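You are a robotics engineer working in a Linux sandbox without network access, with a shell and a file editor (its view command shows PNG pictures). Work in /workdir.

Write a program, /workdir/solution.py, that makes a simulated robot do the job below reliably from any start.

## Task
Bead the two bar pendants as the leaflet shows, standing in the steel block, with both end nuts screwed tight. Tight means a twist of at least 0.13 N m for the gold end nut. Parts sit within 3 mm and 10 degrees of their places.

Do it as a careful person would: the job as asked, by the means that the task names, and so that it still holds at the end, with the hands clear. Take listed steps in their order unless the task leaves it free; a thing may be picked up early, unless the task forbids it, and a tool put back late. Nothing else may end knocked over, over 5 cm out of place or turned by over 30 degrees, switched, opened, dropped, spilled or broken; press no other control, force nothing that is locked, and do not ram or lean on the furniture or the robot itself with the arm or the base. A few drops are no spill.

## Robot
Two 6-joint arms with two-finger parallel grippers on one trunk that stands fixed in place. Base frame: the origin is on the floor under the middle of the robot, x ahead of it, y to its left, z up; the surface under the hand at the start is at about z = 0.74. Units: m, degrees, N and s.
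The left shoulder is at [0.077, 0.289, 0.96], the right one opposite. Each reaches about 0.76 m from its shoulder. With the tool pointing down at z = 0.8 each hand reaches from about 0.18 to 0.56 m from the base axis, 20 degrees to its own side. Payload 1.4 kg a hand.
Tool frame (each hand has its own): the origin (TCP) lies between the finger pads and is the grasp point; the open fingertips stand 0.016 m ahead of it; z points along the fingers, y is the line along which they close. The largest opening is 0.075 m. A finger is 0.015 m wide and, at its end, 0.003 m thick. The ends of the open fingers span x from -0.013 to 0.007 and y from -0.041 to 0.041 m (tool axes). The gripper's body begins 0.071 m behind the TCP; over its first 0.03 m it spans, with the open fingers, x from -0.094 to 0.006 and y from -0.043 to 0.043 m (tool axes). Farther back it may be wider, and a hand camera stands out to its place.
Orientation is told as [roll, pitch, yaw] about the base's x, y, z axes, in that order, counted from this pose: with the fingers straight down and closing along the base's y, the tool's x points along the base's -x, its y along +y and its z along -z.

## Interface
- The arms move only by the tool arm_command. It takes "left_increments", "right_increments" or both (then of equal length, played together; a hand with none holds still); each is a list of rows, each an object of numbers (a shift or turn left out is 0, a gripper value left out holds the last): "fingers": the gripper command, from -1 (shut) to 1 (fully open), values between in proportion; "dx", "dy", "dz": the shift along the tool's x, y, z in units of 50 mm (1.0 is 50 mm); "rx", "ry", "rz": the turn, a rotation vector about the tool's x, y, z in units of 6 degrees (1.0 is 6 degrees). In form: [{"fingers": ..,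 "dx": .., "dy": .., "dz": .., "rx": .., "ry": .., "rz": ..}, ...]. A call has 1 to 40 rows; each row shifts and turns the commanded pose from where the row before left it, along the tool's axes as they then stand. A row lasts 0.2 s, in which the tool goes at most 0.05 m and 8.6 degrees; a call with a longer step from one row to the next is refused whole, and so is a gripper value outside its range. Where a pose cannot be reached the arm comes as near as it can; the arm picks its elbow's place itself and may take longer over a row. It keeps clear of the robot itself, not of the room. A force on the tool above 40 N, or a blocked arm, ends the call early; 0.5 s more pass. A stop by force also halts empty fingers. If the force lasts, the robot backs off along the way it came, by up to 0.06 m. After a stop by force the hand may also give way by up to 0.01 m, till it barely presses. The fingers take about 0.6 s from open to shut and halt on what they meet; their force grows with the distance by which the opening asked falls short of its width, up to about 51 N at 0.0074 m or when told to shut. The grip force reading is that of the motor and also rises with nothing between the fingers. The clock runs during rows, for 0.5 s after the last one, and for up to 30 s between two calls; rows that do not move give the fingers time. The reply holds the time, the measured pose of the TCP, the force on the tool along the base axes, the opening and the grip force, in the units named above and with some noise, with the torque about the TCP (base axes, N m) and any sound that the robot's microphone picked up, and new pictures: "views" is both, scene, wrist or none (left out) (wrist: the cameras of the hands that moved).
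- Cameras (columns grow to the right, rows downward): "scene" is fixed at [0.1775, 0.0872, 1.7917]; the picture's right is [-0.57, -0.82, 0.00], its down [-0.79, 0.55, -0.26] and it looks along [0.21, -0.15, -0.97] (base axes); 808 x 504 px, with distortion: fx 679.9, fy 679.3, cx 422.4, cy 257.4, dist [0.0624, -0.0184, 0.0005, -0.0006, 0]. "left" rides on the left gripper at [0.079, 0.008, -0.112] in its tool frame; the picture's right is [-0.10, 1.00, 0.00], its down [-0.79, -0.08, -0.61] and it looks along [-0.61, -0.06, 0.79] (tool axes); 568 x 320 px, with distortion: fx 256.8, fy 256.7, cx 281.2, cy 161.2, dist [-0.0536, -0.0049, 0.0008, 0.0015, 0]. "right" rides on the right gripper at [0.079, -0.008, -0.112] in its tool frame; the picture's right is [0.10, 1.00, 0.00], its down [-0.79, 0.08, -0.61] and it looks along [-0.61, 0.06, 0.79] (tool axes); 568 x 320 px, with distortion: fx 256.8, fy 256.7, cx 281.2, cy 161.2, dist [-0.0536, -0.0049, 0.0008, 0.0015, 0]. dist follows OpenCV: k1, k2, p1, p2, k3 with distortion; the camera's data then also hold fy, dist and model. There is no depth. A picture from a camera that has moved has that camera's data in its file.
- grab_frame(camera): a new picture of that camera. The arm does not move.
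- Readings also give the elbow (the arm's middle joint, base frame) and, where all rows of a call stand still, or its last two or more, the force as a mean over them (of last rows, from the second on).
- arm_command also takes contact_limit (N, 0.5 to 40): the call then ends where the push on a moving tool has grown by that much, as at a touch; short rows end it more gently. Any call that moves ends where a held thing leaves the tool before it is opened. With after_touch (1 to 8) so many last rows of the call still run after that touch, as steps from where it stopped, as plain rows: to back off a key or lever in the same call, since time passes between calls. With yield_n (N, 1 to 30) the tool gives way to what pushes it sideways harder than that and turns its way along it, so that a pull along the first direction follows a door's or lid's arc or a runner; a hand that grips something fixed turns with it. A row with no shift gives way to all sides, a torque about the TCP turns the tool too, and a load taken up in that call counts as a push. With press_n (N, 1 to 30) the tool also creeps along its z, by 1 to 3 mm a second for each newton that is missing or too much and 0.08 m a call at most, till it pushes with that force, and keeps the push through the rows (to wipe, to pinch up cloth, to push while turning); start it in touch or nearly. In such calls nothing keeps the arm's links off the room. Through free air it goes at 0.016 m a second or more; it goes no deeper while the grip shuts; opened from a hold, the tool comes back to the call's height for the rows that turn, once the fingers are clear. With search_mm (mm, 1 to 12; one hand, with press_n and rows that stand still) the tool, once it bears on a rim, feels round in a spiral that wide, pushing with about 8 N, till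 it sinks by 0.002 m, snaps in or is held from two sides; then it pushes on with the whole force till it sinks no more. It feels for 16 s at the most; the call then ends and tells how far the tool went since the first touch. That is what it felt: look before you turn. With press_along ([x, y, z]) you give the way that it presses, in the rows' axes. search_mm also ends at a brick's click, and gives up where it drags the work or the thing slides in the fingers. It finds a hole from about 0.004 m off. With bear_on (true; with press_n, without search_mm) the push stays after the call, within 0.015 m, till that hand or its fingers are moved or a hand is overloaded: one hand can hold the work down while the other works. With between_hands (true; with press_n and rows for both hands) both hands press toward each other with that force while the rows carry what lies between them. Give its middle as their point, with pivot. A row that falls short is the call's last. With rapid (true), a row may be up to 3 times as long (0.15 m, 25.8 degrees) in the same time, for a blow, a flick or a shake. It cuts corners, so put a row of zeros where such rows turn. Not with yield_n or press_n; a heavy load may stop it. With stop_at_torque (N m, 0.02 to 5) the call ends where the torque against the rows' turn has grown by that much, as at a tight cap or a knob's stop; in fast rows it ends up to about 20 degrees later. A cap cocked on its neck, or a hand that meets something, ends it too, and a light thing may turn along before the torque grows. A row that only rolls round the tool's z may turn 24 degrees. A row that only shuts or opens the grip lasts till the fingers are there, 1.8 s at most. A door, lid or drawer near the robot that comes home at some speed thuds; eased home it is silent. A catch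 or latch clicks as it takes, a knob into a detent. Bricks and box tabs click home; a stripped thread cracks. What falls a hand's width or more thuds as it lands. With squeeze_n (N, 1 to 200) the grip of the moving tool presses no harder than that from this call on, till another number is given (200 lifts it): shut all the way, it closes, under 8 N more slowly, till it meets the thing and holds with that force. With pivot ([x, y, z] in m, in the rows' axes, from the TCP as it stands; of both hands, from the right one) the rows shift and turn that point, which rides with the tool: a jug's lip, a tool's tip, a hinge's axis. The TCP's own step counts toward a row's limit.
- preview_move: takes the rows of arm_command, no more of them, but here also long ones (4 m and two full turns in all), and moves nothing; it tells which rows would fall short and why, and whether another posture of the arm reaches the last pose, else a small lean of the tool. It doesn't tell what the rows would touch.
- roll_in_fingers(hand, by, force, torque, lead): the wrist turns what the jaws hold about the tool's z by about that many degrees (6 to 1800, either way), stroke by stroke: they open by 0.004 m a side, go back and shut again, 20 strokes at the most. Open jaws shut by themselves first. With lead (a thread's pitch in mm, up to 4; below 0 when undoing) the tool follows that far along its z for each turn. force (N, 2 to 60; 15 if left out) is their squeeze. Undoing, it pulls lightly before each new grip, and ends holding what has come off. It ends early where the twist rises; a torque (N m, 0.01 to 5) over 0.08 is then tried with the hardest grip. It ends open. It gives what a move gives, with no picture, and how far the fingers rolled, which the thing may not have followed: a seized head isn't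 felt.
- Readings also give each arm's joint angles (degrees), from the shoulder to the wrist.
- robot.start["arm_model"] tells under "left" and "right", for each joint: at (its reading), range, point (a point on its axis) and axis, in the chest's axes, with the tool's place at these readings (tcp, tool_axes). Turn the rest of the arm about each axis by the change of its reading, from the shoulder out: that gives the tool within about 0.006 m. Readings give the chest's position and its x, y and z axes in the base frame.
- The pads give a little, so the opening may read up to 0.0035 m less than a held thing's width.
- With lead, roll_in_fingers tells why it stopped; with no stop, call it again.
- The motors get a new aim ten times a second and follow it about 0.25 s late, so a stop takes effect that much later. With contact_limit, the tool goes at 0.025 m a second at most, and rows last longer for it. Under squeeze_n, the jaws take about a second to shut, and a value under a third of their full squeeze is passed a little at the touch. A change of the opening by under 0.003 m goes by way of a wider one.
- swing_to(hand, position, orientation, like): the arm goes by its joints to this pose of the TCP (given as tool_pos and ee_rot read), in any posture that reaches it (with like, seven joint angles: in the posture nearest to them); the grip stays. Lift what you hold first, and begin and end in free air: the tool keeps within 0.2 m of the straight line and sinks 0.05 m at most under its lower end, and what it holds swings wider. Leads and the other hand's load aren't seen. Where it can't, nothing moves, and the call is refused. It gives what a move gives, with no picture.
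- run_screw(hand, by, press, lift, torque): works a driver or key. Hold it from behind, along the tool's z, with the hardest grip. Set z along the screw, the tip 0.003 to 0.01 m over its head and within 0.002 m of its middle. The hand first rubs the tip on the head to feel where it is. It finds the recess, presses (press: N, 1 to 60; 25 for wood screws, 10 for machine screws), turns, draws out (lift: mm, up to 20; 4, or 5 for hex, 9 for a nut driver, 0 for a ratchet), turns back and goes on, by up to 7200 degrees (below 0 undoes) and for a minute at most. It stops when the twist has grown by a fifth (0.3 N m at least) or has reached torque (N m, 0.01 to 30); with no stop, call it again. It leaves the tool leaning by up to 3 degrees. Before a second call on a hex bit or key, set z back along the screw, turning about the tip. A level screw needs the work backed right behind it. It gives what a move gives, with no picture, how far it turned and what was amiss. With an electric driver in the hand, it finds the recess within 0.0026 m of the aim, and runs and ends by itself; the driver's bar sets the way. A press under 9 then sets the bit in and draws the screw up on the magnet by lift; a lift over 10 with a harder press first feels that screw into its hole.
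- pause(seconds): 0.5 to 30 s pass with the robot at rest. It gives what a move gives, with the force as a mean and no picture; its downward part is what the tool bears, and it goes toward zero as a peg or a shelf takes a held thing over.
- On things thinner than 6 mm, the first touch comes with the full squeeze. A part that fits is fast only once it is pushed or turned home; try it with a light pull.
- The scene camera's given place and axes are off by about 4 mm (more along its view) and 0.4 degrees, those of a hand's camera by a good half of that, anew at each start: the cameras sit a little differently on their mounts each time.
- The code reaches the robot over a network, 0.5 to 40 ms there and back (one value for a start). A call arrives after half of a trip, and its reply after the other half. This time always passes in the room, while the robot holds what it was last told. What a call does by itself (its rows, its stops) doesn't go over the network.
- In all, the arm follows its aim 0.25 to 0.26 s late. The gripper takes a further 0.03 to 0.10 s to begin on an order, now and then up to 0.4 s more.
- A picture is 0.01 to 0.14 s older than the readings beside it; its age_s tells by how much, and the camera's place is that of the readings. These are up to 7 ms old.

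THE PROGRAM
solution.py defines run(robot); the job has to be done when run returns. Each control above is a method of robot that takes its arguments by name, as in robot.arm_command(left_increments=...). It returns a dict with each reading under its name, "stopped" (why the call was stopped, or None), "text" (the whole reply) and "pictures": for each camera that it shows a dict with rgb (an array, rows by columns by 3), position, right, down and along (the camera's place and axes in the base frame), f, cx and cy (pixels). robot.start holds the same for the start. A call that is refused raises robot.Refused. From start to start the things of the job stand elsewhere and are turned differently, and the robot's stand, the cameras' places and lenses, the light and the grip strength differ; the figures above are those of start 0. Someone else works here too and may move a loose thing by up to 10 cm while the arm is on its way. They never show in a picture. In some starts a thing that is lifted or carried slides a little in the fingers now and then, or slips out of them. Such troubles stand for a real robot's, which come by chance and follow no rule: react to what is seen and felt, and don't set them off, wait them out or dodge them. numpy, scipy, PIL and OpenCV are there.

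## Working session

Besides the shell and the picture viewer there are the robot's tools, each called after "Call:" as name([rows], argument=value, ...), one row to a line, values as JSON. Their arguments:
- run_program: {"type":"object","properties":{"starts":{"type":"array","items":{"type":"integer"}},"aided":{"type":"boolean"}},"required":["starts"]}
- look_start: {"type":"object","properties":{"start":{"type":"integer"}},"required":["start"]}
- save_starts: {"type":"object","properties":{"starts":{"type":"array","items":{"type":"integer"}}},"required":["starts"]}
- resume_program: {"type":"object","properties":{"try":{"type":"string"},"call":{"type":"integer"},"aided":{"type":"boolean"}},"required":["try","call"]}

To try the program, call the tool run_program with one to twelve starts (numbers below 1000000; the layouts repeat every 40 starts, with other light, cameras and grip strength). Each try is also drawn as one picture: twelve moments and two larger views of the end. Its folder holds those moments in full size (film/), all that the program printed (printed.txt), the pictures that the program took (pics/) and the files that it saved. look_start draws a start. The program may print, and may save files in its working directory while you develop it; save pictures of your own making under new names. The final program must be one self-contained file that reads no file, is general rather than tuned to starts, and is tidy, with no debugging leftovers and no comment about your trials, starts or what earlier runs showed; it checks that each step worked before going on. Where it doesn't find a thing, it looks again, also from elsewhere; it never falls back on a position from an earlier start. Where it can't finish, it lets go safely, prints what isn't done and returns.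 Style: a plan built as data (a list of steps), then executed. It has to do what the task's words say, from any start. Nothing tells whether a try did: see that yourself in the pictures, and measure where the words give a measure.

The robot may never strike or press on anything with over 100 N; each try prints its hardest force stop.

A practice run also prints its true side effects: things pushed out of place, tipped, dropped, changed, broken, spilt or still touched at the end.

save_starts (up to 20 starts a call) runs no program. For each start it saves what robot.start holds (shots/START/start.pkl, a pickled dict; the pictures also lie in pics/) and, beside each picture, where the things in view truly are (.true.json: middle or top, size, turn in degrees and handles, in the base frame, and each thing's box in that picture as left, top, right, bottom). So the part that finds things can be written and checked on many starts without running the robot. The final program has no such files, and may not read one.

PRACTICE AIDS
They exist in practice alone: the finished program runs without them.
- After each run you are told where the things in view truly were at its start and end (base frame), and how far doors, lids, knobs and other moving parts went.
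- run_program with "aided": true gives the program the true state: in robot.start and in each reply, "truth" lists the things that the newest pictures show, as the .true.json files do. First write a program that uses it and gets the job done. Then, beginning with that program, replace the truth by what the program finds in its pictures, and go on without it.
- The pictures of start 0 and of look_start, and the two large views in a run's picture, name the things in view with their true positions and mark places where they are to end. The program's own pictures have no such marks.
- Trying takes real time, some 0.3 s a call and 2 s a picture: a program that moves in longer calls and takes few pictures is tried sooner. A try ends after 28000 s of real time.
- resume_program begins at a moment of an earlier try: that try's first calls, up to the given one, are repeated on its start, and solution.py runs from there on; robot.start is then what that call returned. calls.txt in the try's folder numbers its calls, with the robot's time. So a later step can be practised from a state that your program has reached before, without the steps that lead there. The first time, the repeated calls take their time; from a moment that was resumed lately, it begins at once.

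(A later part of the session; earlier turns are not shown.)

```bash
cd /workdir && wc -l src/* && cat src/00_head.py src/10_geometry.py src/40_arm.py
```

```text
   17 src/00_head.py
  137 src/10_geometry.py
  190 src/20_camera.py
  200 src/30_fixtures.py
  171 src/35_parts.py
  119 src/37_survey.py
  411 src/40_arm.py
   97 src/50_space.py
  154 src/55_choices.py
  225 src/58_bench.py
  261 src/60_job.py
   43 src/90_plan.py
 2025 total
"""Bead two bar pendants, standing in the steel block, and screw their end nuts tight."""
import copy
from collections import Counter, namedtuple
from contextlib import suppress
from itertools import cycle, dropwhile, product

import cv2
import numpy as np
from scipy.optimize import linear_sum_assignment
from scipy.spatial.transform import Rotation

UP = np.array([0.0, 0.0, 1.0])
HANDS = ("left", "right")


class Trouble(Exception):
    """A step did not work."""
# ---------------------------------------------------------------- geometry

DOWN = np.diag([-1.0, 1.0, -1.0])


def rot_x(a):
    c, s = np.cos(a), np.sin(a)
    return np.array([[1, 0, 0], [0, c, -s], [0, s, c]])


def rot_y(a):
    c, s = np.cos(a), np.sin(a)
    return np.array([[c, 0, s], [0, 1, 0], [-s, 0, c]])


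def rot_z(a):
    c, s = np.cos(a), np.sin(a)
    return np.array([[c, -s, 0], [s, c, 0], [0, 0, 1]])


def rot(vector):
    return cv2.Rodrigues(np.array(vector, float))[0]


def rot_vector(matrix):
    return Rotation.from_matrix(matrix).as_rotvec()


def norm(v):
    return np.linalg.norm(v, axis=-1)


def unit(v):
    return np.asarray(v) / np.maximum(norm(v), 1e-12)[..., None]


def flat(v):
    return np.asarray(v) * [1, 1, 0]


def angle_between(a, b):
    return np.degrees(np.arccos(np.clip(unit(a) @ unit(b), -1, 1)))


def turn_between(a, b):
    """The least rotation that takes direction a to direction b."""
    return rot(unit(np.cross(a, b)) * np.radians(angle_between(a, b)))


def attitude(yaw, lean):
    """Tool axes with the camera facing along yaw and the fingers leaning that way (degrees)."""
    return rot_z(np.radians(yaw)) @ rot_y(-np.radians(lean)) @ DOWN


def yaw_and_lean(R):
    yaw = np.arctan2(-R[0, 1], R[1, 1])
    return np.degrees(yaw), np.degrees(np.arctan2(-R[2, 0], -R[2, 2]))


def pose_for(point, place, R):
    """The pose that brings a point of the tool to a place."""
    return place - R @ point, R


def box_distance(beyond):
    """Distance from a box, given how far a point is beyond it along each axis."""
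    return norm(np.maximum(beyond, 0)) + np.minimum(beyond.max(-1), 0)


def between(a, b, t):
    """The pose a fraction t of the way from pose a to pose b."""
    return a[0] + t * (b[0] - a[0]), rot(t * rot_vector(b[1] @ a[1].T)) @ a[1]


# ---------------------------------------------------------------- kinematics

BASE = {"left": np.array([0.06, 0.3, 0.96]), "right": np.array([0.06, -0.3, 0.96])}
SHOULDER = np.array([0.02, 0, 0])
UPPER_ARM = np.array([0, 0, 0.264])
FOREARM = np.array([0.245, 0, 0.06])
WRIST = np.array([0, 0, -0.074])
WRIST_TO_TCP = np.array([0.044, 0, 0.1663])
JOINT_SIGNS = {"left": np.array([-1, 1, 1, 1, 1, 1]), "right": np.array([1, 1, 1, 1, -1, -1])}
JOINT_ZEROS = np.array([0, 0, 90, 90, 90, 0])
JOINT_LOW = np.radians([-140, -88, -70, -178, -88, -118])
JOINT_HIGH = np.radians([140, 118, 85, -2, 88, 118])


def chain(hand, q):
    """Places of shoulder, elbow, forearm's end, wrist and TCP; the wrist's and the tool's axes."""
    turn = rot_z(q[0])
    shoulder = BASE[hand] + turn @ SHOULDER
    elbow = shoulder + turn @ rot_y(q[1]) @ UPPER_ARM
    fore = elbow + turn @ rot_y(q[1] + q[2]) @ FOREARM
    wrist_axes = turn @ rot_y(q[1] + q[2] + q[3])
    wrist = fore + wrist_axes @ WRIST
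    axes = wrist_axes @ rot_x(q[4]) @ rot_z(q[5]) @ DOWN
    return np.array([shoulder, elbow, fore, wrist, wrist + axes @ WRIST_TO_TCP]), wrist_axes, axes


def forward(hand, q):
    points, _, axes = chain(hand, q)
    return points[4], axes


def inverse(hand, pose):
    """Joint angles for a pose; out of reach, the elbow comes out straight, beyond its limit."""
    wrist = pose[0] - pose[1] @ WRIST_TO_TCP - BASE[hand]
    turn = np.arctan2(wrist[1], wrist[0])
    m = rot_z(-turn) @ pose[1] @ DOWN
    pitch = np.arctan2(m[0, 2], m[2, 2])
    end = rot_z(-turn) @ wrist - rot_y(pitch) @ WRIST - SHOULDER
    a, b = norm(UPPER_ARM), norm(FOREARM)
    bend = np.arccos(np.clip((end @ end - a * a - b * b) / (2 * a * b), -1, 1))
    lift = np.arctan2(end[0], end[2]) - np.arctan2(b * np.sin(bend), a + b * np.cos(bend))
    elbow = bend - np.arctan2(FOREARM[0], FOREARM[2])
    return np.array([turn, lift, elbow, pitch - lift - elbow,
                     np.arcsin(np.clip(-m[1, 2], -1, 1)), np.arctan2(m[1, 0], m[1, 1])])


def jacobian(hand, q):
    """Shift and turn of the tool for each joint."""
    points, wrist_axes, axes = chain(hand, q)
    side = wrist_axes[:, 1]
    spins = np.array([UP, side, side, side, wrist_axes[:, 0], -axes[:, 2]])
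    pivots = np.array([BASE[hand], *points[:4], points[3]])
    return np.vstack([np.cross(spins, points[4] - pivots).T, spins.T])


def gravity_load(hand, q):
    """Rough torque of the arm's own weight on joints 2 to 5 (N m)."""
    points, wrist_axes, axes = chain(hand, q)
    centres = np.vstack([(points[:3] + points[1:4]) / 2, points[3] + 0.07 * axes[:, 2]])
    weights = np.array([12.0, 10.0, 8.0, 8.0])
    levers = [weights[i:] @ (centres[i:] - points[i]) for i in range(4)]
    spins = [wrist_axes[:, 1]] * 3 + [wrist_axes[:, 0]]
    return np.array([v[0] * s[1] - v[1] * s[0] for v, s in zip(levers, spins)])
# ---------------------------------------------------------------- where the hands truly are

class Calibration:
    """Kalman estimate of both arms' errors and of the block's place, refined by every picture."""

    OFFSET, SAG, PLAY, LOCAL = slice(0, 6), slice(6, 10), slice(10, 16), slice(16, 22)
    TOOL, ROOT, SIZE = slice(22, 28), slice(28, 34), 34
    USUAL = np.radians(np.r_[np.zeros(6), 0.05, 0.05, 0.4, 1.0, -0.11, [-0.03] * 5, np.zeros(16), -0.9, 0])
    SPREAD = np.r_[np.radians([0.3, 0.3, 0.3, 2.5, 1.5, 2, 0.03, 0.08, 0.2, 0.5] + [0.03] * 6),
                   np.radians([0.06, 0.06, 0.06, 0.1, 0.1, 0.1]),
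                   [0.0007] * 3, np.radians([0.3] * 3), [0.004] * 3, np.radians([0.2, 0.3, 0.6])]

    def __init__(self):
        self.index = {hand: np.arange(self.SIZE) + i * self.SIZE for i, hand in enumerate(HANDS)}
        self.start_over(np.zeros(3))

    def start_over(self, board):
        """Know nothing but the board's place."""
        self.board = board
        self.x = np.r_[self.USUAL, self.USUAL, Fixtures(board).block.place]
        self.P = np.diag(np.r_[self.SPREAD, self.SPREAD, 0.002, 0.002, 0.015] ** 2)
        for axis in (0, 1):
            both = [index[self.ROOT][axis] for index in self.index.values()]
            self.P[np.ix_(both, both)] += 0.015 ** 2
        self.seen_at = {}

    def fixtures(self):
        return Fixtures(self.board, self.x[-3:])

    def displacement(self, hand):
        """How far an arm's root seems to be off its place, as a change of the board's place."""
        return flat(self.x[self.index[hand]][self.ROOT][:3])

    def block_touched(self):
        """The block is loose, so that work on it may shift it."""
        self.P[-3:, -3:] += np.diag([0.0004, 0.0004, 0.004]) ** 2

    def bend(self, hand, q, play, e):
        return (e[self.OFFSET] + e[self.LOCAL] + e[self.PLAY] * play
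                + np.r_[0, e[self.SAG] * gravity_load(hand, q), 0])

    def true_pose(self, hand, q, play, e=None):
        e = self.x[self.index[hand]] if e is None else e
        p, R = forward(hand, q + self.bend(hand, q, play, e))
        tool, root = e[self.TOOL], e[self.ROOT]
        tip = rot(root[3:])
        return BASE[hand] + root[:3] + tip @ (p + R @ tool[:3] - BASE[hand]), tip @ R @ rot(tool[3:])

    def joints_for(self, hand, pose, play=0.0):
        """The joint readings at which the tool truly has this pose."""
        e = self.x[self.index[hand]]
        tool, root = e[self.TOOL], e[self.ROOT]
        tip = rot(root[3:]).T
        R = tip @ pose[1] @ rot(tool[3:]).T
        q = inverse(hand, (BASE[hand] + tip @ (pose[0] - root[:3] - BASE[hand]) - R @ tool[:3], R))
        return q - self.bend(hand, q - self.bend(hand, q, play, e), play, e)

    def forget(self, hand, q):
        """The local part of the error fades as the arm leaves the place of its last picture."""
        moved = norm(q - self.seen_at.get(hand, q))
        self.seen_at[hand] = q
        keep = 0.97 * np.exp(-moved / 0.3)
        i = self.index[hand][self.LOCAL]
        self.x[i] *= keep
        self.P[i] *= keep
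        self.P[:, i] *= keep
        self.P[i, i] += (1 - keep ** 2) * self.SPREAD[self.LOCAL] ** 2

    def camera_pose(self, arm, e=None):
        p, R = self.true_pose(arm.hand, arm.q, arm.play, e)
        return p + R @ arm.mount[0], R @ arm.mount[1]

    def touched(self, arm, point, z):
        """Learn from a point of the tool being at a known height."""
        def height(e):
            p, R = self.true_pose(arm.hand, arm.q, arm.play, e)
            return p[2] + R[2] @ point

        self.forget(arm.hand, arm.q)
        index, slopes = self.index[arm.hand], np.zeros(len(self.x))
        now = height(self.x[index])
        slopes[index] = [(height(self.x[index] + step) - now) / 1e-5 for step in 1e-5 * np.eye(self.SIZE)]
        gain = self.P @ slopes / (slopes @ self.P @ slopes + 0.0004 ** 2)
        self.x += gain * (z - now)
        self.P -= np.outer(gain, slopes @ self.P)

    def locate(self, arm, view, empty_slots):
        """Pose a hand's picture by the fixtures in it, and learn from it. Tells what share fitted."""
        index = self.index[arm.hand]
        self.forget(arm.hand, arm.q)
        view.p, view.R = self.camera_pose(arm)
        slopes = np.zeros((9, len(self.x)))
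        slopes[6:, -3:] = np.eye(3)
        for i, step in zip(index, 1e-5 * np.eye(self.SIZE)):
            p, R = self.camera_pose(arm, self.x[index] + step)
            spin = R @ view.R.T
            slopes[:6, i] = np.r_[p - view.p, spin[2, 1], spin[0, 2], spin[1, 0]] / 1e-5
        prior = slopes @ self.P @ slopes.T
        fixtures = self.fixtures()
        doubt = np.sqrt(np.trace(prior[3:6, 3:6])) * view.f[0]
        result = None
        if doubt < 6:
            result = fit_fixtures(view, fixtures, prior, (5, 3, 2, 2), empty_slots)
        if result is None or result[2].sum() < 0.6 * len(result[2]):
            turn = rough_turn(view, fixtures, 32 if doubt > 6 else 12)
            loose = prior + np.diag([0.003] * 3 + [0.02] * 3 + [0] * 3) ** 2
            result = fit_fixtures(view, fixtures, loose, (8, 6, 4, 3, 2, 2), empty_slots,
                                  np.r_[0, 0, 0, turn, 0, 0, 0])
        d, information, fits = result
        view.fits = fits
        if fits.sum() < max(25, (0.55 if doubt < 6 else 0.72) * len(fits)):
            return 0.0
        gain = self.P @ slopes.T @ np.linalg.solve(np.eye(9) + information @ prior, information)
        if doubt < 6:
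            self.x += self.P @ slopes.T @ np.linalg.solve(prior, d)
        else:
            self.x += gain @ d
        self.P -= gain @ slopes @ self.P
        self.P = (self.P + self.P.T) / 2
        view.p, view.R = self.camera_pose(arm)
        return fits.mean()


# ---------------------------------------------------------------- moving an arm

TRAVEL_Z = 0.9
STILL = [{"dx": 0.0}]
TRUNK = Box([0, 0, 0], np.array([0.156, 0.6]), TABLE_Z, 0.848)
TRUNK_CORNER = np.array([0.164, 0.855])
BULKY_POINTS = np.array([[0.086, y, -0.117, 0.017] for y in (-0.008, 0.008)]
                        + [[x, s * y, z, 0.004] for s in (-1, 1) for x, y, z in (
                            (0.007, 0.035, 0.016), (0.007, 0.057, -0.055), (-0.092, 0.057, -0.055),
                            (0.007, 0.045, -0.1), (-0.092, 0.045, -0.1))])


def finger_command(opening):
    return float(np.clip(2 * opening / MAX_OPENING - 1, -1, 1))


class Arm:
    """One arm, moved to true poses, with the friction of its joints fed forward."""

    FRICTION = np.radians([0.22, 0.75, 0.55, 0.43, 0.4, 0.33])
    STIFFNESS = np.array([80.0, 80, 80, 10, 10, 10])
    PLAY_WIDTH = np.radians(0.1)
    STRETCHED = np.radians(-36)
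    SHOULDER, WRIST = np.array([0, 1, 0, 0, 0, 0]), np.array([0, 0, 0, 1, 1, 0])

    def __init__(self, robot, hand, calibration):
        self.robot, self.hand, self.calibration = robot, hand, calibration
        self.mount = nominal_mount(hand)
        self.mount_doubt = np.diag([0.002, 0.0015, 0.0025] + [0.004] * 3) ** 2
        self.q, self.play = None, np.zeros(6)
        self.read(robot.start)
        self.aim, self.anchored = None, False
        self.trunk_margin = 0.0

    def read(self, reply):
        """Take over the readings; joint angles and tool pose together give finer joint angles."""
        hand = self.hand
        coarse = np.delete(reply[hand + "_joint angles"], 2)
        coarse = np.radians(coarse - JOINT_ZEROS) * JOINT_SIGNS[hand]
        turn = Rotation.from_euler("xyz", reply[hand + "_ee_rot"], degrees=True).as_matrix()
        p, R = forward(hand, coarse)
        weight = np.array([10.0] * 3 + [1.0] * 3)
        miss = np.r_[reply[hand + "_tool_pos"] - p, rot_vector(turn @ DOWN @ R.T)] * weight
        slopes = jacobian(hand, coarse) * weight[:, None]
        q = coarse + np.linalg.solve(slopes.T @ slopes + np.eye(6), slopes.T @ miss)
        if self.q is not None:
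            self.play = np.clip(self.play + (q - self.q) / self.PLAY_WIDTH, -1, 1)
        self.q, self.reply = q, reply
        self.opening = reply[hand + "_opening"]

    @property
    def pose(self):
        return self.calibration.true_pose(self.hand, self.q, self.play)

    @property
    def lag(self):
        """How far each joint is behind its aim."""
        return inverse(self.hand, self.aim) - self.q

    def place(self, point):
        """Where a point of the tool is."""
        p, R = self.pose
        return p + R @ point

    def reaches(self, pose, margin=5.0):
        """Whether a pose is so many degrees inside the joints' limits, and clear of the trunk."""
        q = self.calibration.joints_for(self.hand, pose)
        points = chain(self.hand, q)[0]
        if (min((q - JOINT_LOW).min(), (JOINT_HIGH - q).min()) < np.radians(margin)
                or norm(points[4] - pose[0]) > 0.06 or norm(flat(points[3] - BASE[self.hand])) < 0.2):
            return False
        return self.trunk_gap(pose) > 0.001 * margin

    def trunk_gap(self, pose):
        """How far the hand is from where the robot takes its trunk to be."""
        p, R = forward(self.hand, self.calibration.joints_for(self.hand, pose))
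        beyond = (p + BULKY_POINTS[:, :3] @ R.T)[:, ::2] - TRUNK_CORNER
        return (box_distance(beyond) - BULKY_POINTS[:, 3]).min() - self.trunk_margin

    def wrist_bulk(self, pose):
        """The middles of balls that take up the room of the wrist and its motor."""
        axes = chain(self.hand, self.calibration.joints_for(self.hand, pose))[1]
        return pose[0] - pose[1] @ WRIST_TO_TCP + np.outer([0, 0.04, 0.075], axes[:, 0])

    def sees_fingertips(self, pose):
        """Whether the camera's view of the fingertips is clear of the trunk."""
        p = pose[0] - self.calibration.displacement(self.hand)
        return not TRUNK.hides(p - 0.014 * UP, p + pose[1] @ self.mount[0], 0.006)

    def eased(self, pose):
        """A pose near this one, at its height, that is well in reach."""
        base = BASE[self.hand]
        easy = (flat(base) + 0.36 * unit(flat(pose[0] - base)) + UP * pose[0][2],
                attitude(self.bearing(pose[0]), 15))
        trials = (between(pose, easy, t) for t in np.arange(0, 1, 0.04))
        return next((trial for trial in trials if self.reaches(trial)), easy)

    def way_up(self, pose):
        """Poses from a low pose up to the height of travel."""
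        p, R = pose
        heights = [z for z in p[2] + np.array([0.012, 0.035, 0.07, 0.11]) if z < TRAVEL_Z - 0.01]
        way = [(flat(p) + UP * z, R) for z in heights + [max(TRAVEL_Z, p[2])]]
        return [self.eased(step) if step[0][2] > p[2] + 0.02 else step for step in way]

    def bearing(self, point):
        way = point - BASE[self.hand]
        return np.degrees(np.arctan2(way[1], way[0]))

    def anchor(self):
        """Give the motors an aim that is known: the pose that they are at."""
        self.aim = forward(self.hand, self.q)
        angles = Rotation.from_matrix(self.aim[1] @ DOWN).as_euler("xyz", degrees=True)
        try:
            self.read(self.robot.swing_to(hand=self.hand, position=self.aim[0].tolist(),
                                          orientation=angles.tolist()))
            self.anchored = True
        except self.robot.Refused:
            self.anchored = False

    def row_to(self, q):
        """Rows that take the motors' aim to these joint angles; the robot rounds them as here."""
        goal = forward(self.hand, q)
        start = self.aim
        n = int(max(norm(goal[0] - start[0]) / 0.048, norm(rot_vector(goal[1] @ start[1].T)) / 0.145)) + 1
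        rows = []
        for i in range(n):
            p, R = between(start, goal, (i + 1) / n)
            shift = ((p - self.aim[0]) @ self.aim[1]).round(4)
            turn = np.degrees(rot_vector(self.aim[1].T @ R)).round(2)
            rows.append(dict(zip(("dx", "dy", "dz", "rx", "ry", "rz"), np.r_[shift / 0.05, turn / 6].tolist())))
            self.aim = self.aim[0] + self.aim[1] @ shift, self.aim[1] @ rot(np.radians(turn))
        return rows

    def send(self, rows, look=False, **options):
        """Play rows; tells whether all of them ran."""
        if look:
            rows = rows + STILL
        for first in range(0, len(rows), 40):
            views = "wrist" if look and first + 40 >= len(rows) else "none"
            reply = self.robot.arm_command(**{self.hand + "_increments": rows[first:first + 40]},
                                           views=views, **options)
            self.read(reply)
            if reply["stopped"] or "as far as the arm can" in reply["text"]:
                log("short", [line for line in reply["text"].split("\n") if "as far as" in line])
                self.trunk_margin += 0.006 * ("robot's body" in reply["text"])
                self.anchor()
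                return False
        return True

    def move(self, rows, look=False):
        """Play rows, and wait for a stretched arm, which is slow to come to rest."""
        if inverse(self.hand, self.aim)[2] > self.STRETCHED:
            return self.send(rows, look)
        done = self.send(rows + 2 * STILL)
        for _ in range(8):
            before = self.q
            self.send(STILL)
            if abs(self.q - before).max() < np.radians(0.1):
                break
        return self.send([], look) and done

    def give(self, q, force):
        """How far the joints must be aimed past these angles for the tool to push with a force."""
        return jacobian(self.hand, q)[:3].T @ force / self.STIFFNESS

    def follow(self, poses, step=0.03, turn=6.0, opening=None, push=0 * UP, look=False):
        """Move the tool along straight lines through true poses, pushing with a force."""
        hand, model = self.hand, self.calibration
        path, last = [], self.pose
        for pose in poses:
            angle = np.degrees(norm(rot_vector(pose[1] @ last[1].T)))
            n = int(max(norm(pose[0] - last[0]) / step, angle / turn)) + 1
            path += [between(last, pose, (i + 1) / n) for i in range(n)]
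            last = pose
        slack = model.x[model.index[hand]][model.PLAY]
        link, rows, travel = self.q + slack * self.play, [], np.zeros(6)
        for pose in path:
            goal = model.joints_for(hand, pose)
            change, link = goal - link, goal
            travel = np.where(change * travel > 0, travel + change, change)
            give = self.give(goal, push)
            way = np.clip((travel + give) / np.radians(0.04), -1, 1)
            if not rows:
                rows += self.row_to(self.q + give + 0.7 * self.FRICTION * way)
            rows += self.row_to(goal + give + (self.FRICTION - slack) * way)
        if opening is not None:
            rows[0]["fingers"] = finger_command(opening)
        return self.move(rows, look)

    def go(self, *poses, **options):
        """Move through free air."""
        if not self.follow(poses, **options):
            raise Trouble(f"the {self.hand} arm was stopped on its way")
        if not self.anchored:
            self.anchor()

    def travel(self, goal, **options):
        """Go up, across and down to a pose."""
        up, down = self.way_up(self.pose), self.way_up(goal)[::-1]
        ends = []
        for p, R in (up[-1], down[0]):
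            yaw, lean = yaw_and_lean(R)
            ends.append(np.r_[p, (yaw - self.bearing(p) + 180) % 360 - 180, lean])
        change = abs(ends[1] - ends[0])
        count = int(max(norm(change[:3]) / 0.038, norm(change[3:]) / 7)) + 1
        across = [self.eased((v[:3], attitude(self.bearing(v[:3]) + v[3], v[4])))
                  for v in np.linspace(*ends, count + 1)[1:-1]]
        self.go(*up, *across, *down, goal, step=0.042, turn=8.3, **options)

    def change_for(self, point, place):
        """Turns of the shoulder and the wrist alone that take a point of the tool to a place."""
        used, change = np.flatnonzero(self.SHOULDER + self.WRIST), np.zeros(6)
        for _ in range(3):
            p, R = self.calibration.true_pose(self.hand, self.q + change, self.play)
            slopes = jacobian(self.hand, self.q + change)
            slopes = slopes[:3] + np.cross(slopes[3:].T, R @ point).T
            change[used] += np.linalg.solve(slopes[:, used], place - p - R @ point)
        return change

    def turn_joints(self, change, steps=2, look=False):
        """Turn some joints; the others stay, held by their friction alone."""
        way = np.sign(change)
        lag = self.lag * way
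        lag = way * np.where(lag > 0.4 * self.FRICTION, np.minimum(lag, 2.5 * self.FRICTION), 0.8 * self.FRICTION)
        rows = [self.row_to(self.q + lag + change * (i + 1) / steps) for i in range(steps)]
        return self.move(sum(rows, []), look)

    def relax(self, look=False):
        """Stop pushing."""
        self.turn_joints(np.zeros(6), 1, look)

    def line_up(self, point, place, within=0.0005):
        """Turn the wrist till the shoulder alone would take a point of the tool to a place."""
        for _ in range(5):
            change = self.change_for(point, place) * self.WRIST
            miss = abs(change) * norm(jacobian(self.hand, self.q)[:3].T)
            log("    line up", miss[3:5] * np.sign(change[3:5]) * 1e3, np.degrees(self.lag))
            if norm(miss) < within:
                break
            self.turn_joints(change * (miss > 0.4 * within))

    def lower(self, point, z, look=False):
        """Take a point of the tool toward a height by the shoulder alone; tells the height reached."""
        place = self.place(point)
        lever = np.cross(jacobian(self.hand, self.q)[3:, 1], place - chain(self.hand, self.q)[0][0])
        self.turn_joints(self.SHOULDER * (z - place[2]) / lever[2], int(abs(z - place[2]) / 0.003) + 1, look)
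        return self.place(point)[2]

    def come_down(self, point, place, beyond, within=0.0005):
        """From just above, take a point of the tool through a place; tells how far below it got."""
        self.line_up(point, place, 0.002)
        self.lower(point, place[2] + 0.004)
        self.line_up(point, place, within)
        z = self.lower(point, place[2] - beyond)
        log("    down", (self.place(point) - place) * 1e3, np.degrees(self.lag))
        return place[2] - z

    def push_about(self, point, place, forces):
        """With the shoulder bearing down toward a place, push with one force after another."""
        goal, rows = self.q + self.change_for(point, place), []
        for force in forces:
            give = self.give(goal, force) * [1, 0, 0, 1, 1, 1]
            rows += self.row_to(goal + give + self.SHOULDER * (self.give(goal, force * UP) + self.FRICTION))
        self.move(rows)

    def fingers(self, opening, look=False, **options):
        self.send([{"fingers": finger_command(opening)}] + STILL, look, **options)

    def picture(self):
        """The newest picture, posed in the tool frame, with the hand marked."""
        pictures = self.reply.get("pictures") or {}
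        if self.hand not in pictures:
            pictures = self.robot.grab_frame(camera=self.hand)["pictures"]
        view = View(pictures[self.hand]).at(*self.mount)
        view.hidden = cover(view, hand_hulls(self.opening), 4)
        return view

    def learn_mount(self):
        """Find where the camera sits from a picture of the open, empty fingers."""
        view = self.picture()
        first = np.trace(self.mount_doubt[:3, :3]) > 0.002 ** 2
        d, information, fits = fit_mount(view, self.opening, self.mount_doubt,
                                            (10, 8, 6, 4, 3, 2, 2) if first else (3, 2, 2))
        if fits.mean() > 0.7:
            view = view.nudged(d)
            self.mount = view.p, view.R
            self.mount_doubt = np.linalg.inv(np.linalg.inv(self.mount_doubt) + information)
        return fits.mean() > 0.7
```

```bash
cd /workdir && cat src/50_space.py src/55_choices.py
```

```text
# ---------------------------------------------------------------- room for the hand

PAD_EDGE, FINGER_TIP = 0.0067, 0.0175
BRUSH = 0.002
WRIST_RADIUS = 0.042
WALL_Y = 0.64
BODY_BOXES = np.array([[[-0.094, -0.045, -0.11], [0.007, 0.045, -0.066]],
                       [[0.0, -0.021, -0.133], [0.099, 0.021, -0.103]]])


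def finger_section(z):
    """The far edge and the thickness of a finger at places along it."""
    along, far, thick = np.array(FINGER_SECTIONS[::-1]).T / 1000
    return np.interp(z, along, far), np.interp(z, along, thick)


def fingertip(R):
    """The lowest point of the fingertips' ends, midway between them, in the tool frame."""
    return np.array([0.0062 if R[2, 0] < 0 else -0.006, 0, FINGER_TIP])


def pad_point(R, height, shift):
    """The point of the pads that is at a height above the fingertips, a shift ahead of the middle."""
    up, corner = R[2], fingertip(R)
    x = -0.0028 * up[0] - shift
    return np.array([x, 0, corner[2] + (height - up[0] * (x - corner[0])) / up[2]])


class Space:
    """What stands in a hand's way: the fixtures, balls for small things, and the things around."""

    def __init__(self, fixtures, balls):
        self.fixtures = fixtures
        self.balls = np.vstack([np.c_[fixtures.board.point(PINS), np.full(len(PINS), 0.0025)], *balls])

    def clearance(self, pose, narrow, wide, floor):
        """The least gap to the hand while it opens from narrow to wide; its tips may be on the floor."""
        p, R = pose
        centres, radii = (self.balls[:, :3] - p) @ R, self.balls[:, 3]
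        x, y, z = centres.T
        far, thick = finger_section(z)
        gaps = [box_distance(np.c_[np.maximum(x - PAD_EDGE, 0.76 * (far - x)),
                                   np.maximum(narrow / 2 - abs(y), abs(y) - wide / 2 - thick),
                                   np.maximum(z - FINGER_TIP, -0.085 - z)]) - radii]
        gaps += [box_distance(np.maximum(low - centres, centres - high)) - radii - 0.003
                 for low, high in BODY_BOXES]
        fingers, body = self.hand_points(pose, narrow, wide)
        gaps.append(body[:, 2] - self.fixtures.ground(body) - 0.004)
        for box in (self.fixtures.board, self.fixtures.stand, self.fixtures.block):
            if box.top > floor + 0.002:
                gaps += [box.distance(fingers), box.distance(body) - 0.004]
        return np.hstack(gaps).min()

    @staticmethod
    def hand_points(pose, narrow, wide):
        """Points on the fingers' edges, and on the corners of the gripper's body and the camera."""
        z = np.r_[np.arange(16, -31, -3), -40, -50, -65, -80] / 1000
        far, thick = finger_section(z)
        fingers = np.vstack([np.c_[PAD_EDGE + t * (far - PAD_EDGE), side * y, z] for side in (-1, 1)
                             for t in (0, 0.5, 1) for y in (narrow / 2 + 0 * z, wide / 2 + thick)])
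        body = [corner for box in BODY_BOXES for corner in product(*box.T)]
        body += [(-0.09, side * (wide / 2 + 0.024), -0.055) for side in (-1, 1)]
        return pose[0] + fingers @ pose[1].T, pose[0] + np.array(body) @ pose[1].T

    def overhang(self, pose, wide, wrist):
        """How far hand and wrist stand out toward the leaflet, the things beside the board or a wall."""
        x, y, z = self.fixtures.board.local(np.vstack([*self.hand_points(pose, 0, wide), wrist])).T
        at = self.fixtures.board.local(pose[0])
        ahead = (x - 0.5 * (z - TABLE_Z)).max() - max(0.15, at[0] + 0.016)
        aside = (abs(y) * (z < TABLE_Z + 0.07)).max() - max(0.42, abs(at[1]) + 0.03)
        return max(ahead, aside, 3 * (abs(y).max() + WRIST_RADIUS - WALL_Y), 0)

    def risk(self, arm, pose, narrow, wide, floor):
        """A cost for coming down to a pose: none with room to spare, infinite if it can't be done."""
        if not (arm.reaches(pose) and arm.reaches((pose[0] + 0.012 * UP, pose[1])) and arm.sees_fingertips(pose)):
            return np.inf
        wrist = arm.wrist_bulk(pose)
        gap = (norm(self.balls[:, :3] - wrist[:, None]) - self.balls[:, 3]).min() - WRIST_RADIUS
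        gap = min(gap, self.clearance(pose, narrow, wide, floor))
        if gap > -BRUSH:
            gap = min(gap, *(self.clearance(step, wide, wide, floor) for step in arm.way_up(pose)[1:]))
        if gap <= -BRUSH:
            return np.inf
        return (8 * max(0, 1 - gap / 0.005) ** 2 + 10 * (gap < 0) + 2 * max(0, 1 - arm.trunk_gap(pose) / 0.02)
                + self.overhang(pose, wide, wrist) / 0.01)


def cheapest(options, extra_cost):
    """Of (cost, option) pairs, the option that costs least once its extra cost is added; or None."""
    best, choice = np.inf, None
    for cost, option in sorted(options, key=lambda pair: pair[0]):
        if cost >= best:
            break
        cost += extra_cost(option)
        if cost < best:
            best, choice = cost, option
    return choice
# ---------------------------------------------------------------- choosing grips and places

Grip = namedtuple("Grip", "arm R point opening")
Hold = namedtuple("Hold", "arm part point axis")
LEANS = (-28, -22, -15, -7, 0, 6, 12, 17, 21, 25, 28, 33, 38, 42, 45)
STRINGING_LEANS = (11, 29)
PAD_SHIFTS = {0: 0, 0.0025: 0.8, -0.0025: 0.8, -0.004: 5}
TURNING_SPOT = {"left": np.array([0.375, 0.27, BOARD_Z]), "right": np.array([0.375, -0.27, BOARD_Z])}


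def held_axis(part, R):
    """A part's axis in the tool frame, once the pads have squared it."""
    axis = part.axis @ R
    return unit(axis * ([0, 1, 0] if abs(axis[1]) > 0.7 else [1, 0, 1]))


def upright_lean(hold):
    """The lean of the tool at which the held part stands upright."""
    lean = np.degrees(np.arctan2(-hold.axis[0], -hold.axis[2]))
    return (lean + 80) % 180 - 80 if hold.part.kind is BEAD else lean


class Choices:
    """Ways to take a part toward one of the two slots, with the room as it is now."""

    def __init__(self, arms, fixtures, others, strung, side):
        self.arms, self.fixtures, self.side = arms, fixtures, side
        loose = [ball for part in others for ball in part.balls()]
        bars = {s: [np.r_[fixtures.slot(s) + h * UP, 0.009] for h in np.arange(0, 0.071, 0.01)]
                for s in HANDS if strung[s]}
        self.space = Space(fixtures, loose + sum(bars.values(), []))
        bars.pop(side, None)
        self.slot_space = Space(fixtures, loose + sum(bars.values(), []))
        self.spots = self.free_spots()
        self.known = {}

    def over_slot(self, hold, taken_at):
        """The tool's axes for putting a part on as it is held, or None; taken_at are those of the grip."""
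        arm, lean, slot = hold.arm, upright_lean(hold), self.fixtures.slot(self.side)
        if abs(hold.axis[1]) > 0.3 or not STRINGING_LEANS[0] < lean < STRINGING_LEANS[1]:
            return None
        if hold.part.kind is BAR:
            heights = (0.005, 0.032)
            turn = np.degrees(self.fixtures.block.place[2] - self.fixtures.stand.place[2])
            yaws = [yaw_and_lean(taken_at)[0] + turn + half for half in (0, 180)]
        else:
            heights = (0.036, BAR_HEIGHT + 0.022)
            yaws = [arm.bearing(slot) + turn for turn in (0, 15, -15, 30, -30, 45, -45)]
        for R in (attitude(yaw, lean) for yaw in yaws):
            low, high = (pose_for(hold.point, slot + h * UP, R) for h in heights)
            if arm.reaches(high) and self.slot_space.risk(arm, low, 0.013, 0.024, BLOCK_Z) < 2:
                return R
        return None

    def free_spots(self):
        """Places on the board with nothing near them."""
        fixtures = self.fixtures
        grid = product(np.linspace(-0.084, 0.084, 7), np.linspace(-0.28, 0.28, 21), [BOARD_Z])
        spots = fixtures.board.point(np.array(list(grid)))
        balls = self.space.balls
        gap = (norm(flat(spots[:, None] - balls[:, :3])) - 2.5 * balls[:, 3]).min(1)
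        return spots[(gap > 0.022) & (fixtures.block.outside(spots) > 0.03)
                     & (fixtures.stand.outside(spots) > 0.03)]

    def handy(self, spot):
        """Whether an arm could take an upright part straight from a spot to the slot."""
        key = tuple(spot)
            ends = (spot + 0.01 * UP, self.fixtures.slot(self.side) + 0.09 * UP)
            self.known[key] = any(all(arm.reaches((p, attitude(arm.bearing(p), 22)), 7) for p in ends)
                                  for arm in self.arms.values())

    def put_down(self, hold):
        """(cost, place of the part's middle, the tool's axes) for putting a held part on the board.

        It is stood upright where the wrist allows, else laid where the next grip can do that.
        """
        arm, slot = hold.arm, self.fixtures.slot(self.side)
        by_ends = abs(hold.axis[1]) > 0.7
        options = []
        for lean in LEANS:
            tilt = 90 if by_ends else abs((upright_lean(hold) - lean + 180) % 360 - 180)
            stands = tilt < 27 and hold.part.kind is not BAR
            cost = abs(lean - 12) / 60 + (tilt / 10 if stands else 8 + abs(tilt - 90) / 8 + 20 * (abs(tilt - 90) > 20))
            for spot, turn in product(self.spots, (0, 30, -30, 60, -60)):
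                if stands:
                    away = 5 * norm(spot - slot) + 3 * (not self.handy(spot))
                else:
                    away = 15 * norm(spot - TURNING_SPOT[arm.hand])
                options.append((cost + away + abs(turn) / 60, (cost + away, spot, turn, lean)))

        def placing(option):
            cost, spot, turn, lean = option
            R = attitude(arm.bearing(spot) + turn, lean)
            height = max(hold.part.moved(spot, R @ hold.axis).depth, R[2] @ (hold.point - fingertip(R)))
            return cost, spot + height * UP, R

        def risk(option):
            _, place, R = placing(option)
            return self.space.risk(arm, pose_for(hold.point, place, R), 0.013, 0.026, BOARD_Z)

        choice = cheapest(options, risk)
        return choice and placing(choice)

    def onward_cost(self, hold, R):
        """The cost of what must follow a grip."""
        bar = hold.part.kind is BAR
        key = (hold.arm.hand, round(upright_lean(hold)), abs(hold.axis[1]) > 0.7, bar and round(yaw_and_lean(R)[0]))
            if self.over_slot(hold, R) is not None:
                self.known[key] = 0
            else:
                placing = None if bar else self.put_down(hold)
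                self.known[key] = 5 + placing[0] if placing else np.inf

    def grip(self, part, last_arm):
        """The best way to grip a part, or None."""
        floor = float(self.fixtures.ground(part.centre))
        height = max(part.centre[2] - floor, 0.0055)
        options = []
        for arm in self.arms.values():
            bearing = arm.bearing(part.centre)
            if part.tilt > 15:
                along = np.degrees(np.arctan2(part.axis[1], part.axis[0]))
                yaws = along + np.arange(0, 360, 90 if abs(part.tilt - 90) < 15 else 180)
            else:
                yaws = np.degrees(self.fixtures.board.place[2]) + np.arange(0, 360, 15)
            turns = [turn for turn in (yaws - bearing + 180) % 360 - 180 if abs(turn) < 115]
            for turn, lean, shift, opening in product(turns, LEANS, PAD_SHIFTS, (0.027, 0.022)):
                cost = (abs(lean - 20) / 12 + abs(turn) / 60 + PAD_SHIFTS[shift]
                        + (opening < 0.025) + 0.3 * (arm is not last_arm))
                options.append((cost, (arm, bearing + turn, lean, shift, opening)))

        def grip_of(option):
            arm, yaw, lean, shift, opening = option
            R = attitude(yaw, lean)
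            by_ends = abs(part.axis @ R[:, 1]) > 0.7
            return Grip(arm, R, pad_point(R, height, shift), opening + 0.003 * by_ends)

        def extra_cost(option):
            arm, R, point, opening = grip_of(option)
            pose = pose_for(point, flat(part.centre) + (floor + height) * UP, R)
            cost = self.space.risk(arm, pose, part.kind.width, opening, floor)
            if cost == np.inf:
                return cost
            tips = pose[0] + (fingertip(R) + np.outer([-0.5, 0.5], [0, opening, 0])) @ R.T
            if floor == BOARD_Z:
                cost += np.clip(1 + self.fixtures.board.outside(tips).min() / 0.004, 0, 2) * 4
            return cost + self.onward_cost(Hold(arm, part, point, held_axis(part, R)), R)

        choice = cheapest(options, extra_cost)
        return choice and grip_of(choice)
```

```bash
cd /workdir && cat src/58_bench.py src/90_plan.py
```

```text
# ---------------------------------------------------------------- keeping track of the work

SIGN = {"left": 1, "right": -1}
KIT = ["red", "green", "white", "white", "blue", "blue", "black", "yellow", "nut", "nut", "pink", "purple"]
# Place over the board, yaw, lean and opening of the left hand; the right hand mirrors them.
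OVERVIEWS = [((-0.09, 0.12, 0.93), -25, 15, 0.04), ((-0.06, 0.02, 0.9), -10, 25, 0.02),
             ((0.01, 0.06, 0.91), -90, -15, 0.075), ((0.01, 0.19, 0.91), -90, -15, 0.02),
             ((0.01, 0.33, 0.91), -80, -15, 0.075)]
OVERVIEW_SHIFTS = [(0, 0, 0), (0.04, 0.04, 0), (-0.04, -0.03, 0), (0.02, -0.05, 0)]
LEAST_SLIDE = 0.0008


class Bench:
    """Both arms, and what their cameras have told about the things on the table."""

    def __init__(self, robot):
        self.robot = robot
        self.calibration = Calibration()
        self.arms = {hand: Arm(robot, hand, self.calibration) for hand in HANDS}
        self.lost = True
        self.arm = None
        self.hold, self.up_at_grip = None, None
        self.parts = []
        self.strung = {side: [] for side in HANDS}
        self.grey = dict.fromkeys(HANDS, np.full(3, 4.8))
        self.overview_shifts = cycle(OVERVIEW_SHIFTS)

    @property
    def fixtures(self):
        return self.calibration.fixtures()

    def choices(self, side, part):
        others = [other for other in self.parts if other is not part]
        return Choices(self.arms, self.fixtures, others, self.strung, side)

    def park(self):
        """Move the working arm out of the way, to its side of the board."""
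        if self.arm:
            side, base = SIGN[self.arm.hand], BASE[self.arm.hand]
            bearing = side * np.interp(side * self.calibration.board[1], (-0.15, -0.03), (3, 36))
            place = base + rot_z(np.radians(bearing)) @ [0.205, 0, 0.01]
            self.arm.travel((place, attitude(bearing, 12)))
        self.arm = None

    def use(self, arm):
        if arm is not self.arm:
            self.park()
            arm.anchor()
        self.arm = arm
        return arm

    def look(self):
        """The working hand's newest picture, posed by the fixtures that it shows."""
        arm = self.arm
        view = arm.picture()
        if self.hold:
            view.hidden |= cover(view, [self.hold.part.moved(self.hold.point, self.hold.axis).points], 5)
        view.located = self.calibration.locate(arm, view, [side for side in HANDS if not self.strung[side]])
        grey = board_grey(view, self.fixtures)
        view.grey = self.grey[arm.hand] = self.grey[arm.hand] if grey is None else grey
        log("look", arm.hand[0], view.located > 0, f"{view.fits.sum()}/{len(view.fits)}")
        return view

    def overview(self, arm, number, shift=(0, 0, 0)):
        """Take a hand to one of the places from which it sees much of the table."""
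        place, yaw, lean, opening = OVERVIEWS[number]
        side = SIGN[arm.hand]
        pose = self.fixtures.board.point(np.add(place, shift) * [1, side, 1]), attitude(side * yaw, lean)
        self.use(arm).travel(arm.eased(pose), opening=opening, look=True)
        arm.learn_mount()

    def try_board(self, board, view):
        """Start the calibration afresh with the board near a place; tells what share of a picture fits."""
        for _ in range(3):
            self.calibration.start_over(board)
            share = self.calibration.locate(self.arm, view, ())
            board = board - self.calibration.displacement(self.arm.hand)
        return share

    def find_board(self, guesses):
        """Of the places where the board seems to be, take the one that best fits a hand's picture."""
        for number, arm in product((0, 1), self.arms.values()):
            self.calibration.start_over(guesses[0])
            self.overview(arm, number)
            view = arm.picture()
            trials = guesses + board_guesses(view.at(*self.calibration.camera_pose(arm)), 2)
            shares = [self.try_board(board, view) for board in trials]
            log("board", np.array(trials).ravel(), np.array(shares))
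            if max(shares) > 0:
                self.try_board(next(b for b, s in zip(trials, shares) if s > max(shares) - 0.03), view)
                log("board at", self.calibration.board * [1000, 1000, 57.3])
                return
        raise Trouble("the board was not found")

    def get_bearings(self):
        """Clear the way, find the board and survey the table, learning the arms' errors meanwhile."""
        guesses = board_guesses(View(self.robot.start["pictures"]["scene"]))
        self.calibration.start_over(guesses[0])
        for arm in self.arms.values():
            if arm.aim is None:
                arm.learn_mount()
                self.use(arm)
        self.find_board(guesses)
        self.lost = False
        self.survey()

    def survey(self):
        """Look over the table with both hands, and note where the loose parts are."""
        views, shift = [], next(self.overview_shifts)
        for arm in sorted(self.arms.values(), key=lambda arm: arm is not self.arm):
            for number in range(len(OVERVIEWS)):
                self.overview(arm, number, shift)
                views.append(self.look())
            if sum(view.located > 0 for view in views[-len(OVERVIEWS):]) < 2:
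                self.lost = True
                raise Trouble(f"the {arm.hand} hand's pictures do not fit the board")
        fixtures, used = self.fixtures, sum(self.strung.values(), [])
        pendants = [fixtures.slot(side) + rings([(7.5, 0), (7.5, 15 * len(names) - 6)])
                    for side, names in self.strung.items() if names]
        for view in views:
            view.hidden |= cover(view, pendants, 2)
        self.parts = find_bars(views, fixtures, 2 - used.count("bar"))
        self.parts += find_parts(views, fixtures, list((Counter(KIT) - Counter(used)).elements()))
        log("parts", *(f"{part.name}{np.round(part.centre[:2] * 1e3)}" for part in self.parts))

    def find(self, name):
        found = [part for part in self.parts if part.name == name]
        if not found:
            raise Trouble(f"no {name} part was found")
        return max(found, key=lambda part: part.centre[1])

    def sight(self, view, part, span, by_colour=True):
        """Correct a part's place by a picture; tells its likeness."""
        seen, score = search(view, part, (span, span))
        log("sighted", part.name, (seen.centre - part.centre) * 1e3, round(score, 2), seen.centre * 1e3)
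        if score < 0.28 or (by_colour and part.kind is not BAR and not has_colour(view, seen)):
            raise Trouble(f"the {part.name} part is not where it was seen")
        part.centre = seen.centre
        return score

    def inspect(self, part):
        """Look at a bead or a nut closely from three sides, to tell how it rests."""
        floor, views = float(self.fixtures.ground(part.centre)), []
        space = self.choices(None, part).space
        arms = sorted(self.arms.values(), key=lambda arm: norm(part.centre - BASE[arm.hand]))
        for turns in ((-50, -30, -15), (50, 30, 15), (0,)):
            for height, arm, turn, lean in product((0.045, 0.085), arms, turns, (-15, -5, 5, 15, 25, 35, 45)):
                R = attitude(arm.bearing(part.centre) + turn, lean)
                pose = pose_for(0.01 * UP, part.centre + height * UP, R)
                if space.risk(arm, pose, 0, 0.05, floor) < 3:
                    self.use(arm).travel(pose, opening=0.05, look=True)
                    views.append(self.look())
                    break
        if not views:
            raise Trouble(f"the {part.name} part can't be seen closely")
        self.sight(views[-1], part, 0.009)
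        fits = resting_fits(views, part, floor)
        _, best = max(fits, key=lambda fit: fit[0])
        log("inspected", part.name, len(views), round(fits[0][0], 2), round(max(fit[0] for fit in fits[1:]), 2), round(best.tilt), best.axis)
        part.centre, part.axis, part.inspected = best.centre, best.axis, True

    def as_expected(self, part):
        """Check a part from just above it; where it rests in another way, find out how."""
        view, place = self.look(), part.centre
        score = self.sight(view, part, 0.009 if part.tilt < 15 else 0.014)
        if not (part.kind is BAR or part.inspected or (part.kind is BEAD and part.tilt < 15 and score > 0.78)):
            upright, *lying = (fit[0] for fit in resting_fits([view], part, float(self.fixtures.ground(place))))
            log("resting", round(upright, 2), round(max(lying), 2))
            if part.tilt > 15 or upright < max(lying) + 0.08:
                self.inspect(part)
                return False
        return norm(part.centre - place) < 0.004

    def check_hold(self):
        if not HELD_WIDTHS[0] < self.arm.opening < HELD_WIDTHS[1]:
            raise Trouble("the fingers do not hold the part")

    def measure_hold(self, view):
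        """Find the held part in a picture: it is off along the surface that it stood on, or has slid down."""
        self.check_hold()
        arm, part, point, axis = self.hold
        view = view.at(*arm.mount)
        view.hidden = cover(view, hand_hulls(arm.opening), 1)
        up, across = arm.pose[1][2], np.array([0, 1, 0])
        (seen, score), (sunk, sunk_score) = (
            search(view, part.moved(point, axis), (0.006, 0.0015), np.array([way, across]))
            for way in (np.cross(self.up_at_grip, across), up))
        if (point - sunk.centre) @ up > LEAST_SLIDE and sunk_score > score - 0.04:
            log("SLID", (point - sunk.centre) @ up * 1e3, round(sunk_score, 2))
            seen = sunk
        log("hold", seen.centre * 1e3, (seen.centre - point) * 1e3, round(score, 2))
        self.hold = self.hold._replace(point=seen.centre)

    def rod_tip(self, view, side):
        """Where the tip of a seated bar is, or None if it does not show."""
        tip = Part("tip", self.fixtures.slot(side) + BAR_HEIGHT * UP)
        seen, score = search(view, tip, (0.003, 0.005))
        log("rod", (seen.centre - tip.centre) * 1e3, round(score, 2))
        return seen.centre if score > 0.35 else None

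    def height_on_bar(self, name, side):
        """The height of a bead's or a nut's middle once it is put on."""
        if name == "nut":
            return BLOCK_Z + BAR_HEIGHT + 0.003
        return BLOCK_Z + 2 * BAR.half + (2 * len(self.strung[side]) - 1) * BEAD.half

    def shows_on_bar(self, view, name, side):
        """Whether a picture shows the part that was put on last in its place."""
        if name == "bar":
            return self.rod_tip(view, side) is not None
        part = Part(name, flat(self.fixtures.slot(side)) + self.height_on_bar(name, side) * UP)
        seen, score = search(view, part, (0.003, 0.003))
        log("on bar", name, (seen.centre - part.centre) * 1e3, round(score, 2))
        return score > 0.42

    def confirm(self, name, side):
        """Make sure that a part is on, if need be from other sides, and note it."""
        arm, over = self.arm, self.fixtures.slot(side) + (BAR_HEIGHT + 0.03) * UP
        for turn in (None, 25, -25):
            if turn:
                arm.travel(arm.eased((over, attitude(arm.bearing(over) + turn, 18))), opening=0.04, look=True)
            if self.shows_on_bar(self.look(), name, side):
                self.strung[side].append(name)
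                return
        raise Trouble(f"the {name} part is not in its place")
# ---------------------------------------------------------------- the plan

PLAN = [
    (Job.seat, "bar", "left"), (Job.seat, "bar", "right"),
    (Job.string, "red", "left"), (Job.string, "green", "right"),
    (Job.string, "white", "left"), (Job.string, "blue", "right"),
    (Job.string, "black", "left"), (Job.string, "yellow", "right"),
    (Job.string, "white", "left"), (Job.string, "blue", "right"),
    (Job.cap, "nut", "left"), (Job.tighten, "nut", "left"),
    (Job.cap, "nut", "right"), (Job.tighten, "nut", "right"),
]
ATTEMPTS = 6


def carry_out(job, skill, name, side):
    """Do one step; after trouble, look at the table again and try anew. Tells whether it is done."""
    for attempt in range(ATTEMPTS):
        log("=====", skill.__name__, name, side, attempt)
        try:
            if attempt:
                job.free_hand(keep=("bar",))
            if not job.hold:
                if job.lost or attempt == ATTEMPTS // 2:
                    job.get_bearings()
                elif attempt:
                    job.survey()
            skill(job, name, side)
            return True
        except (Trouble, job.robot.Refused) as trouble:
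            print(f"{skill.__name__} {name} ({side}): {trouble}")
    return False


def run(robot):
    job = Job(robot)
    left_to_do = list(dropwhile(lambda step: carry_out(job, *step), PLAN))
    for ending in (job.free_hand, job.free_hand, job.park):
        with suppress(Trouble, robot.Refused):
            ending()
    for skill, name, side in left_to_do:
        print(f"Not done: {skill.__name__} {name} ({side})")
    if not left_to_do:
        print("Both pendants are beaded and their nuts are tight.")
```

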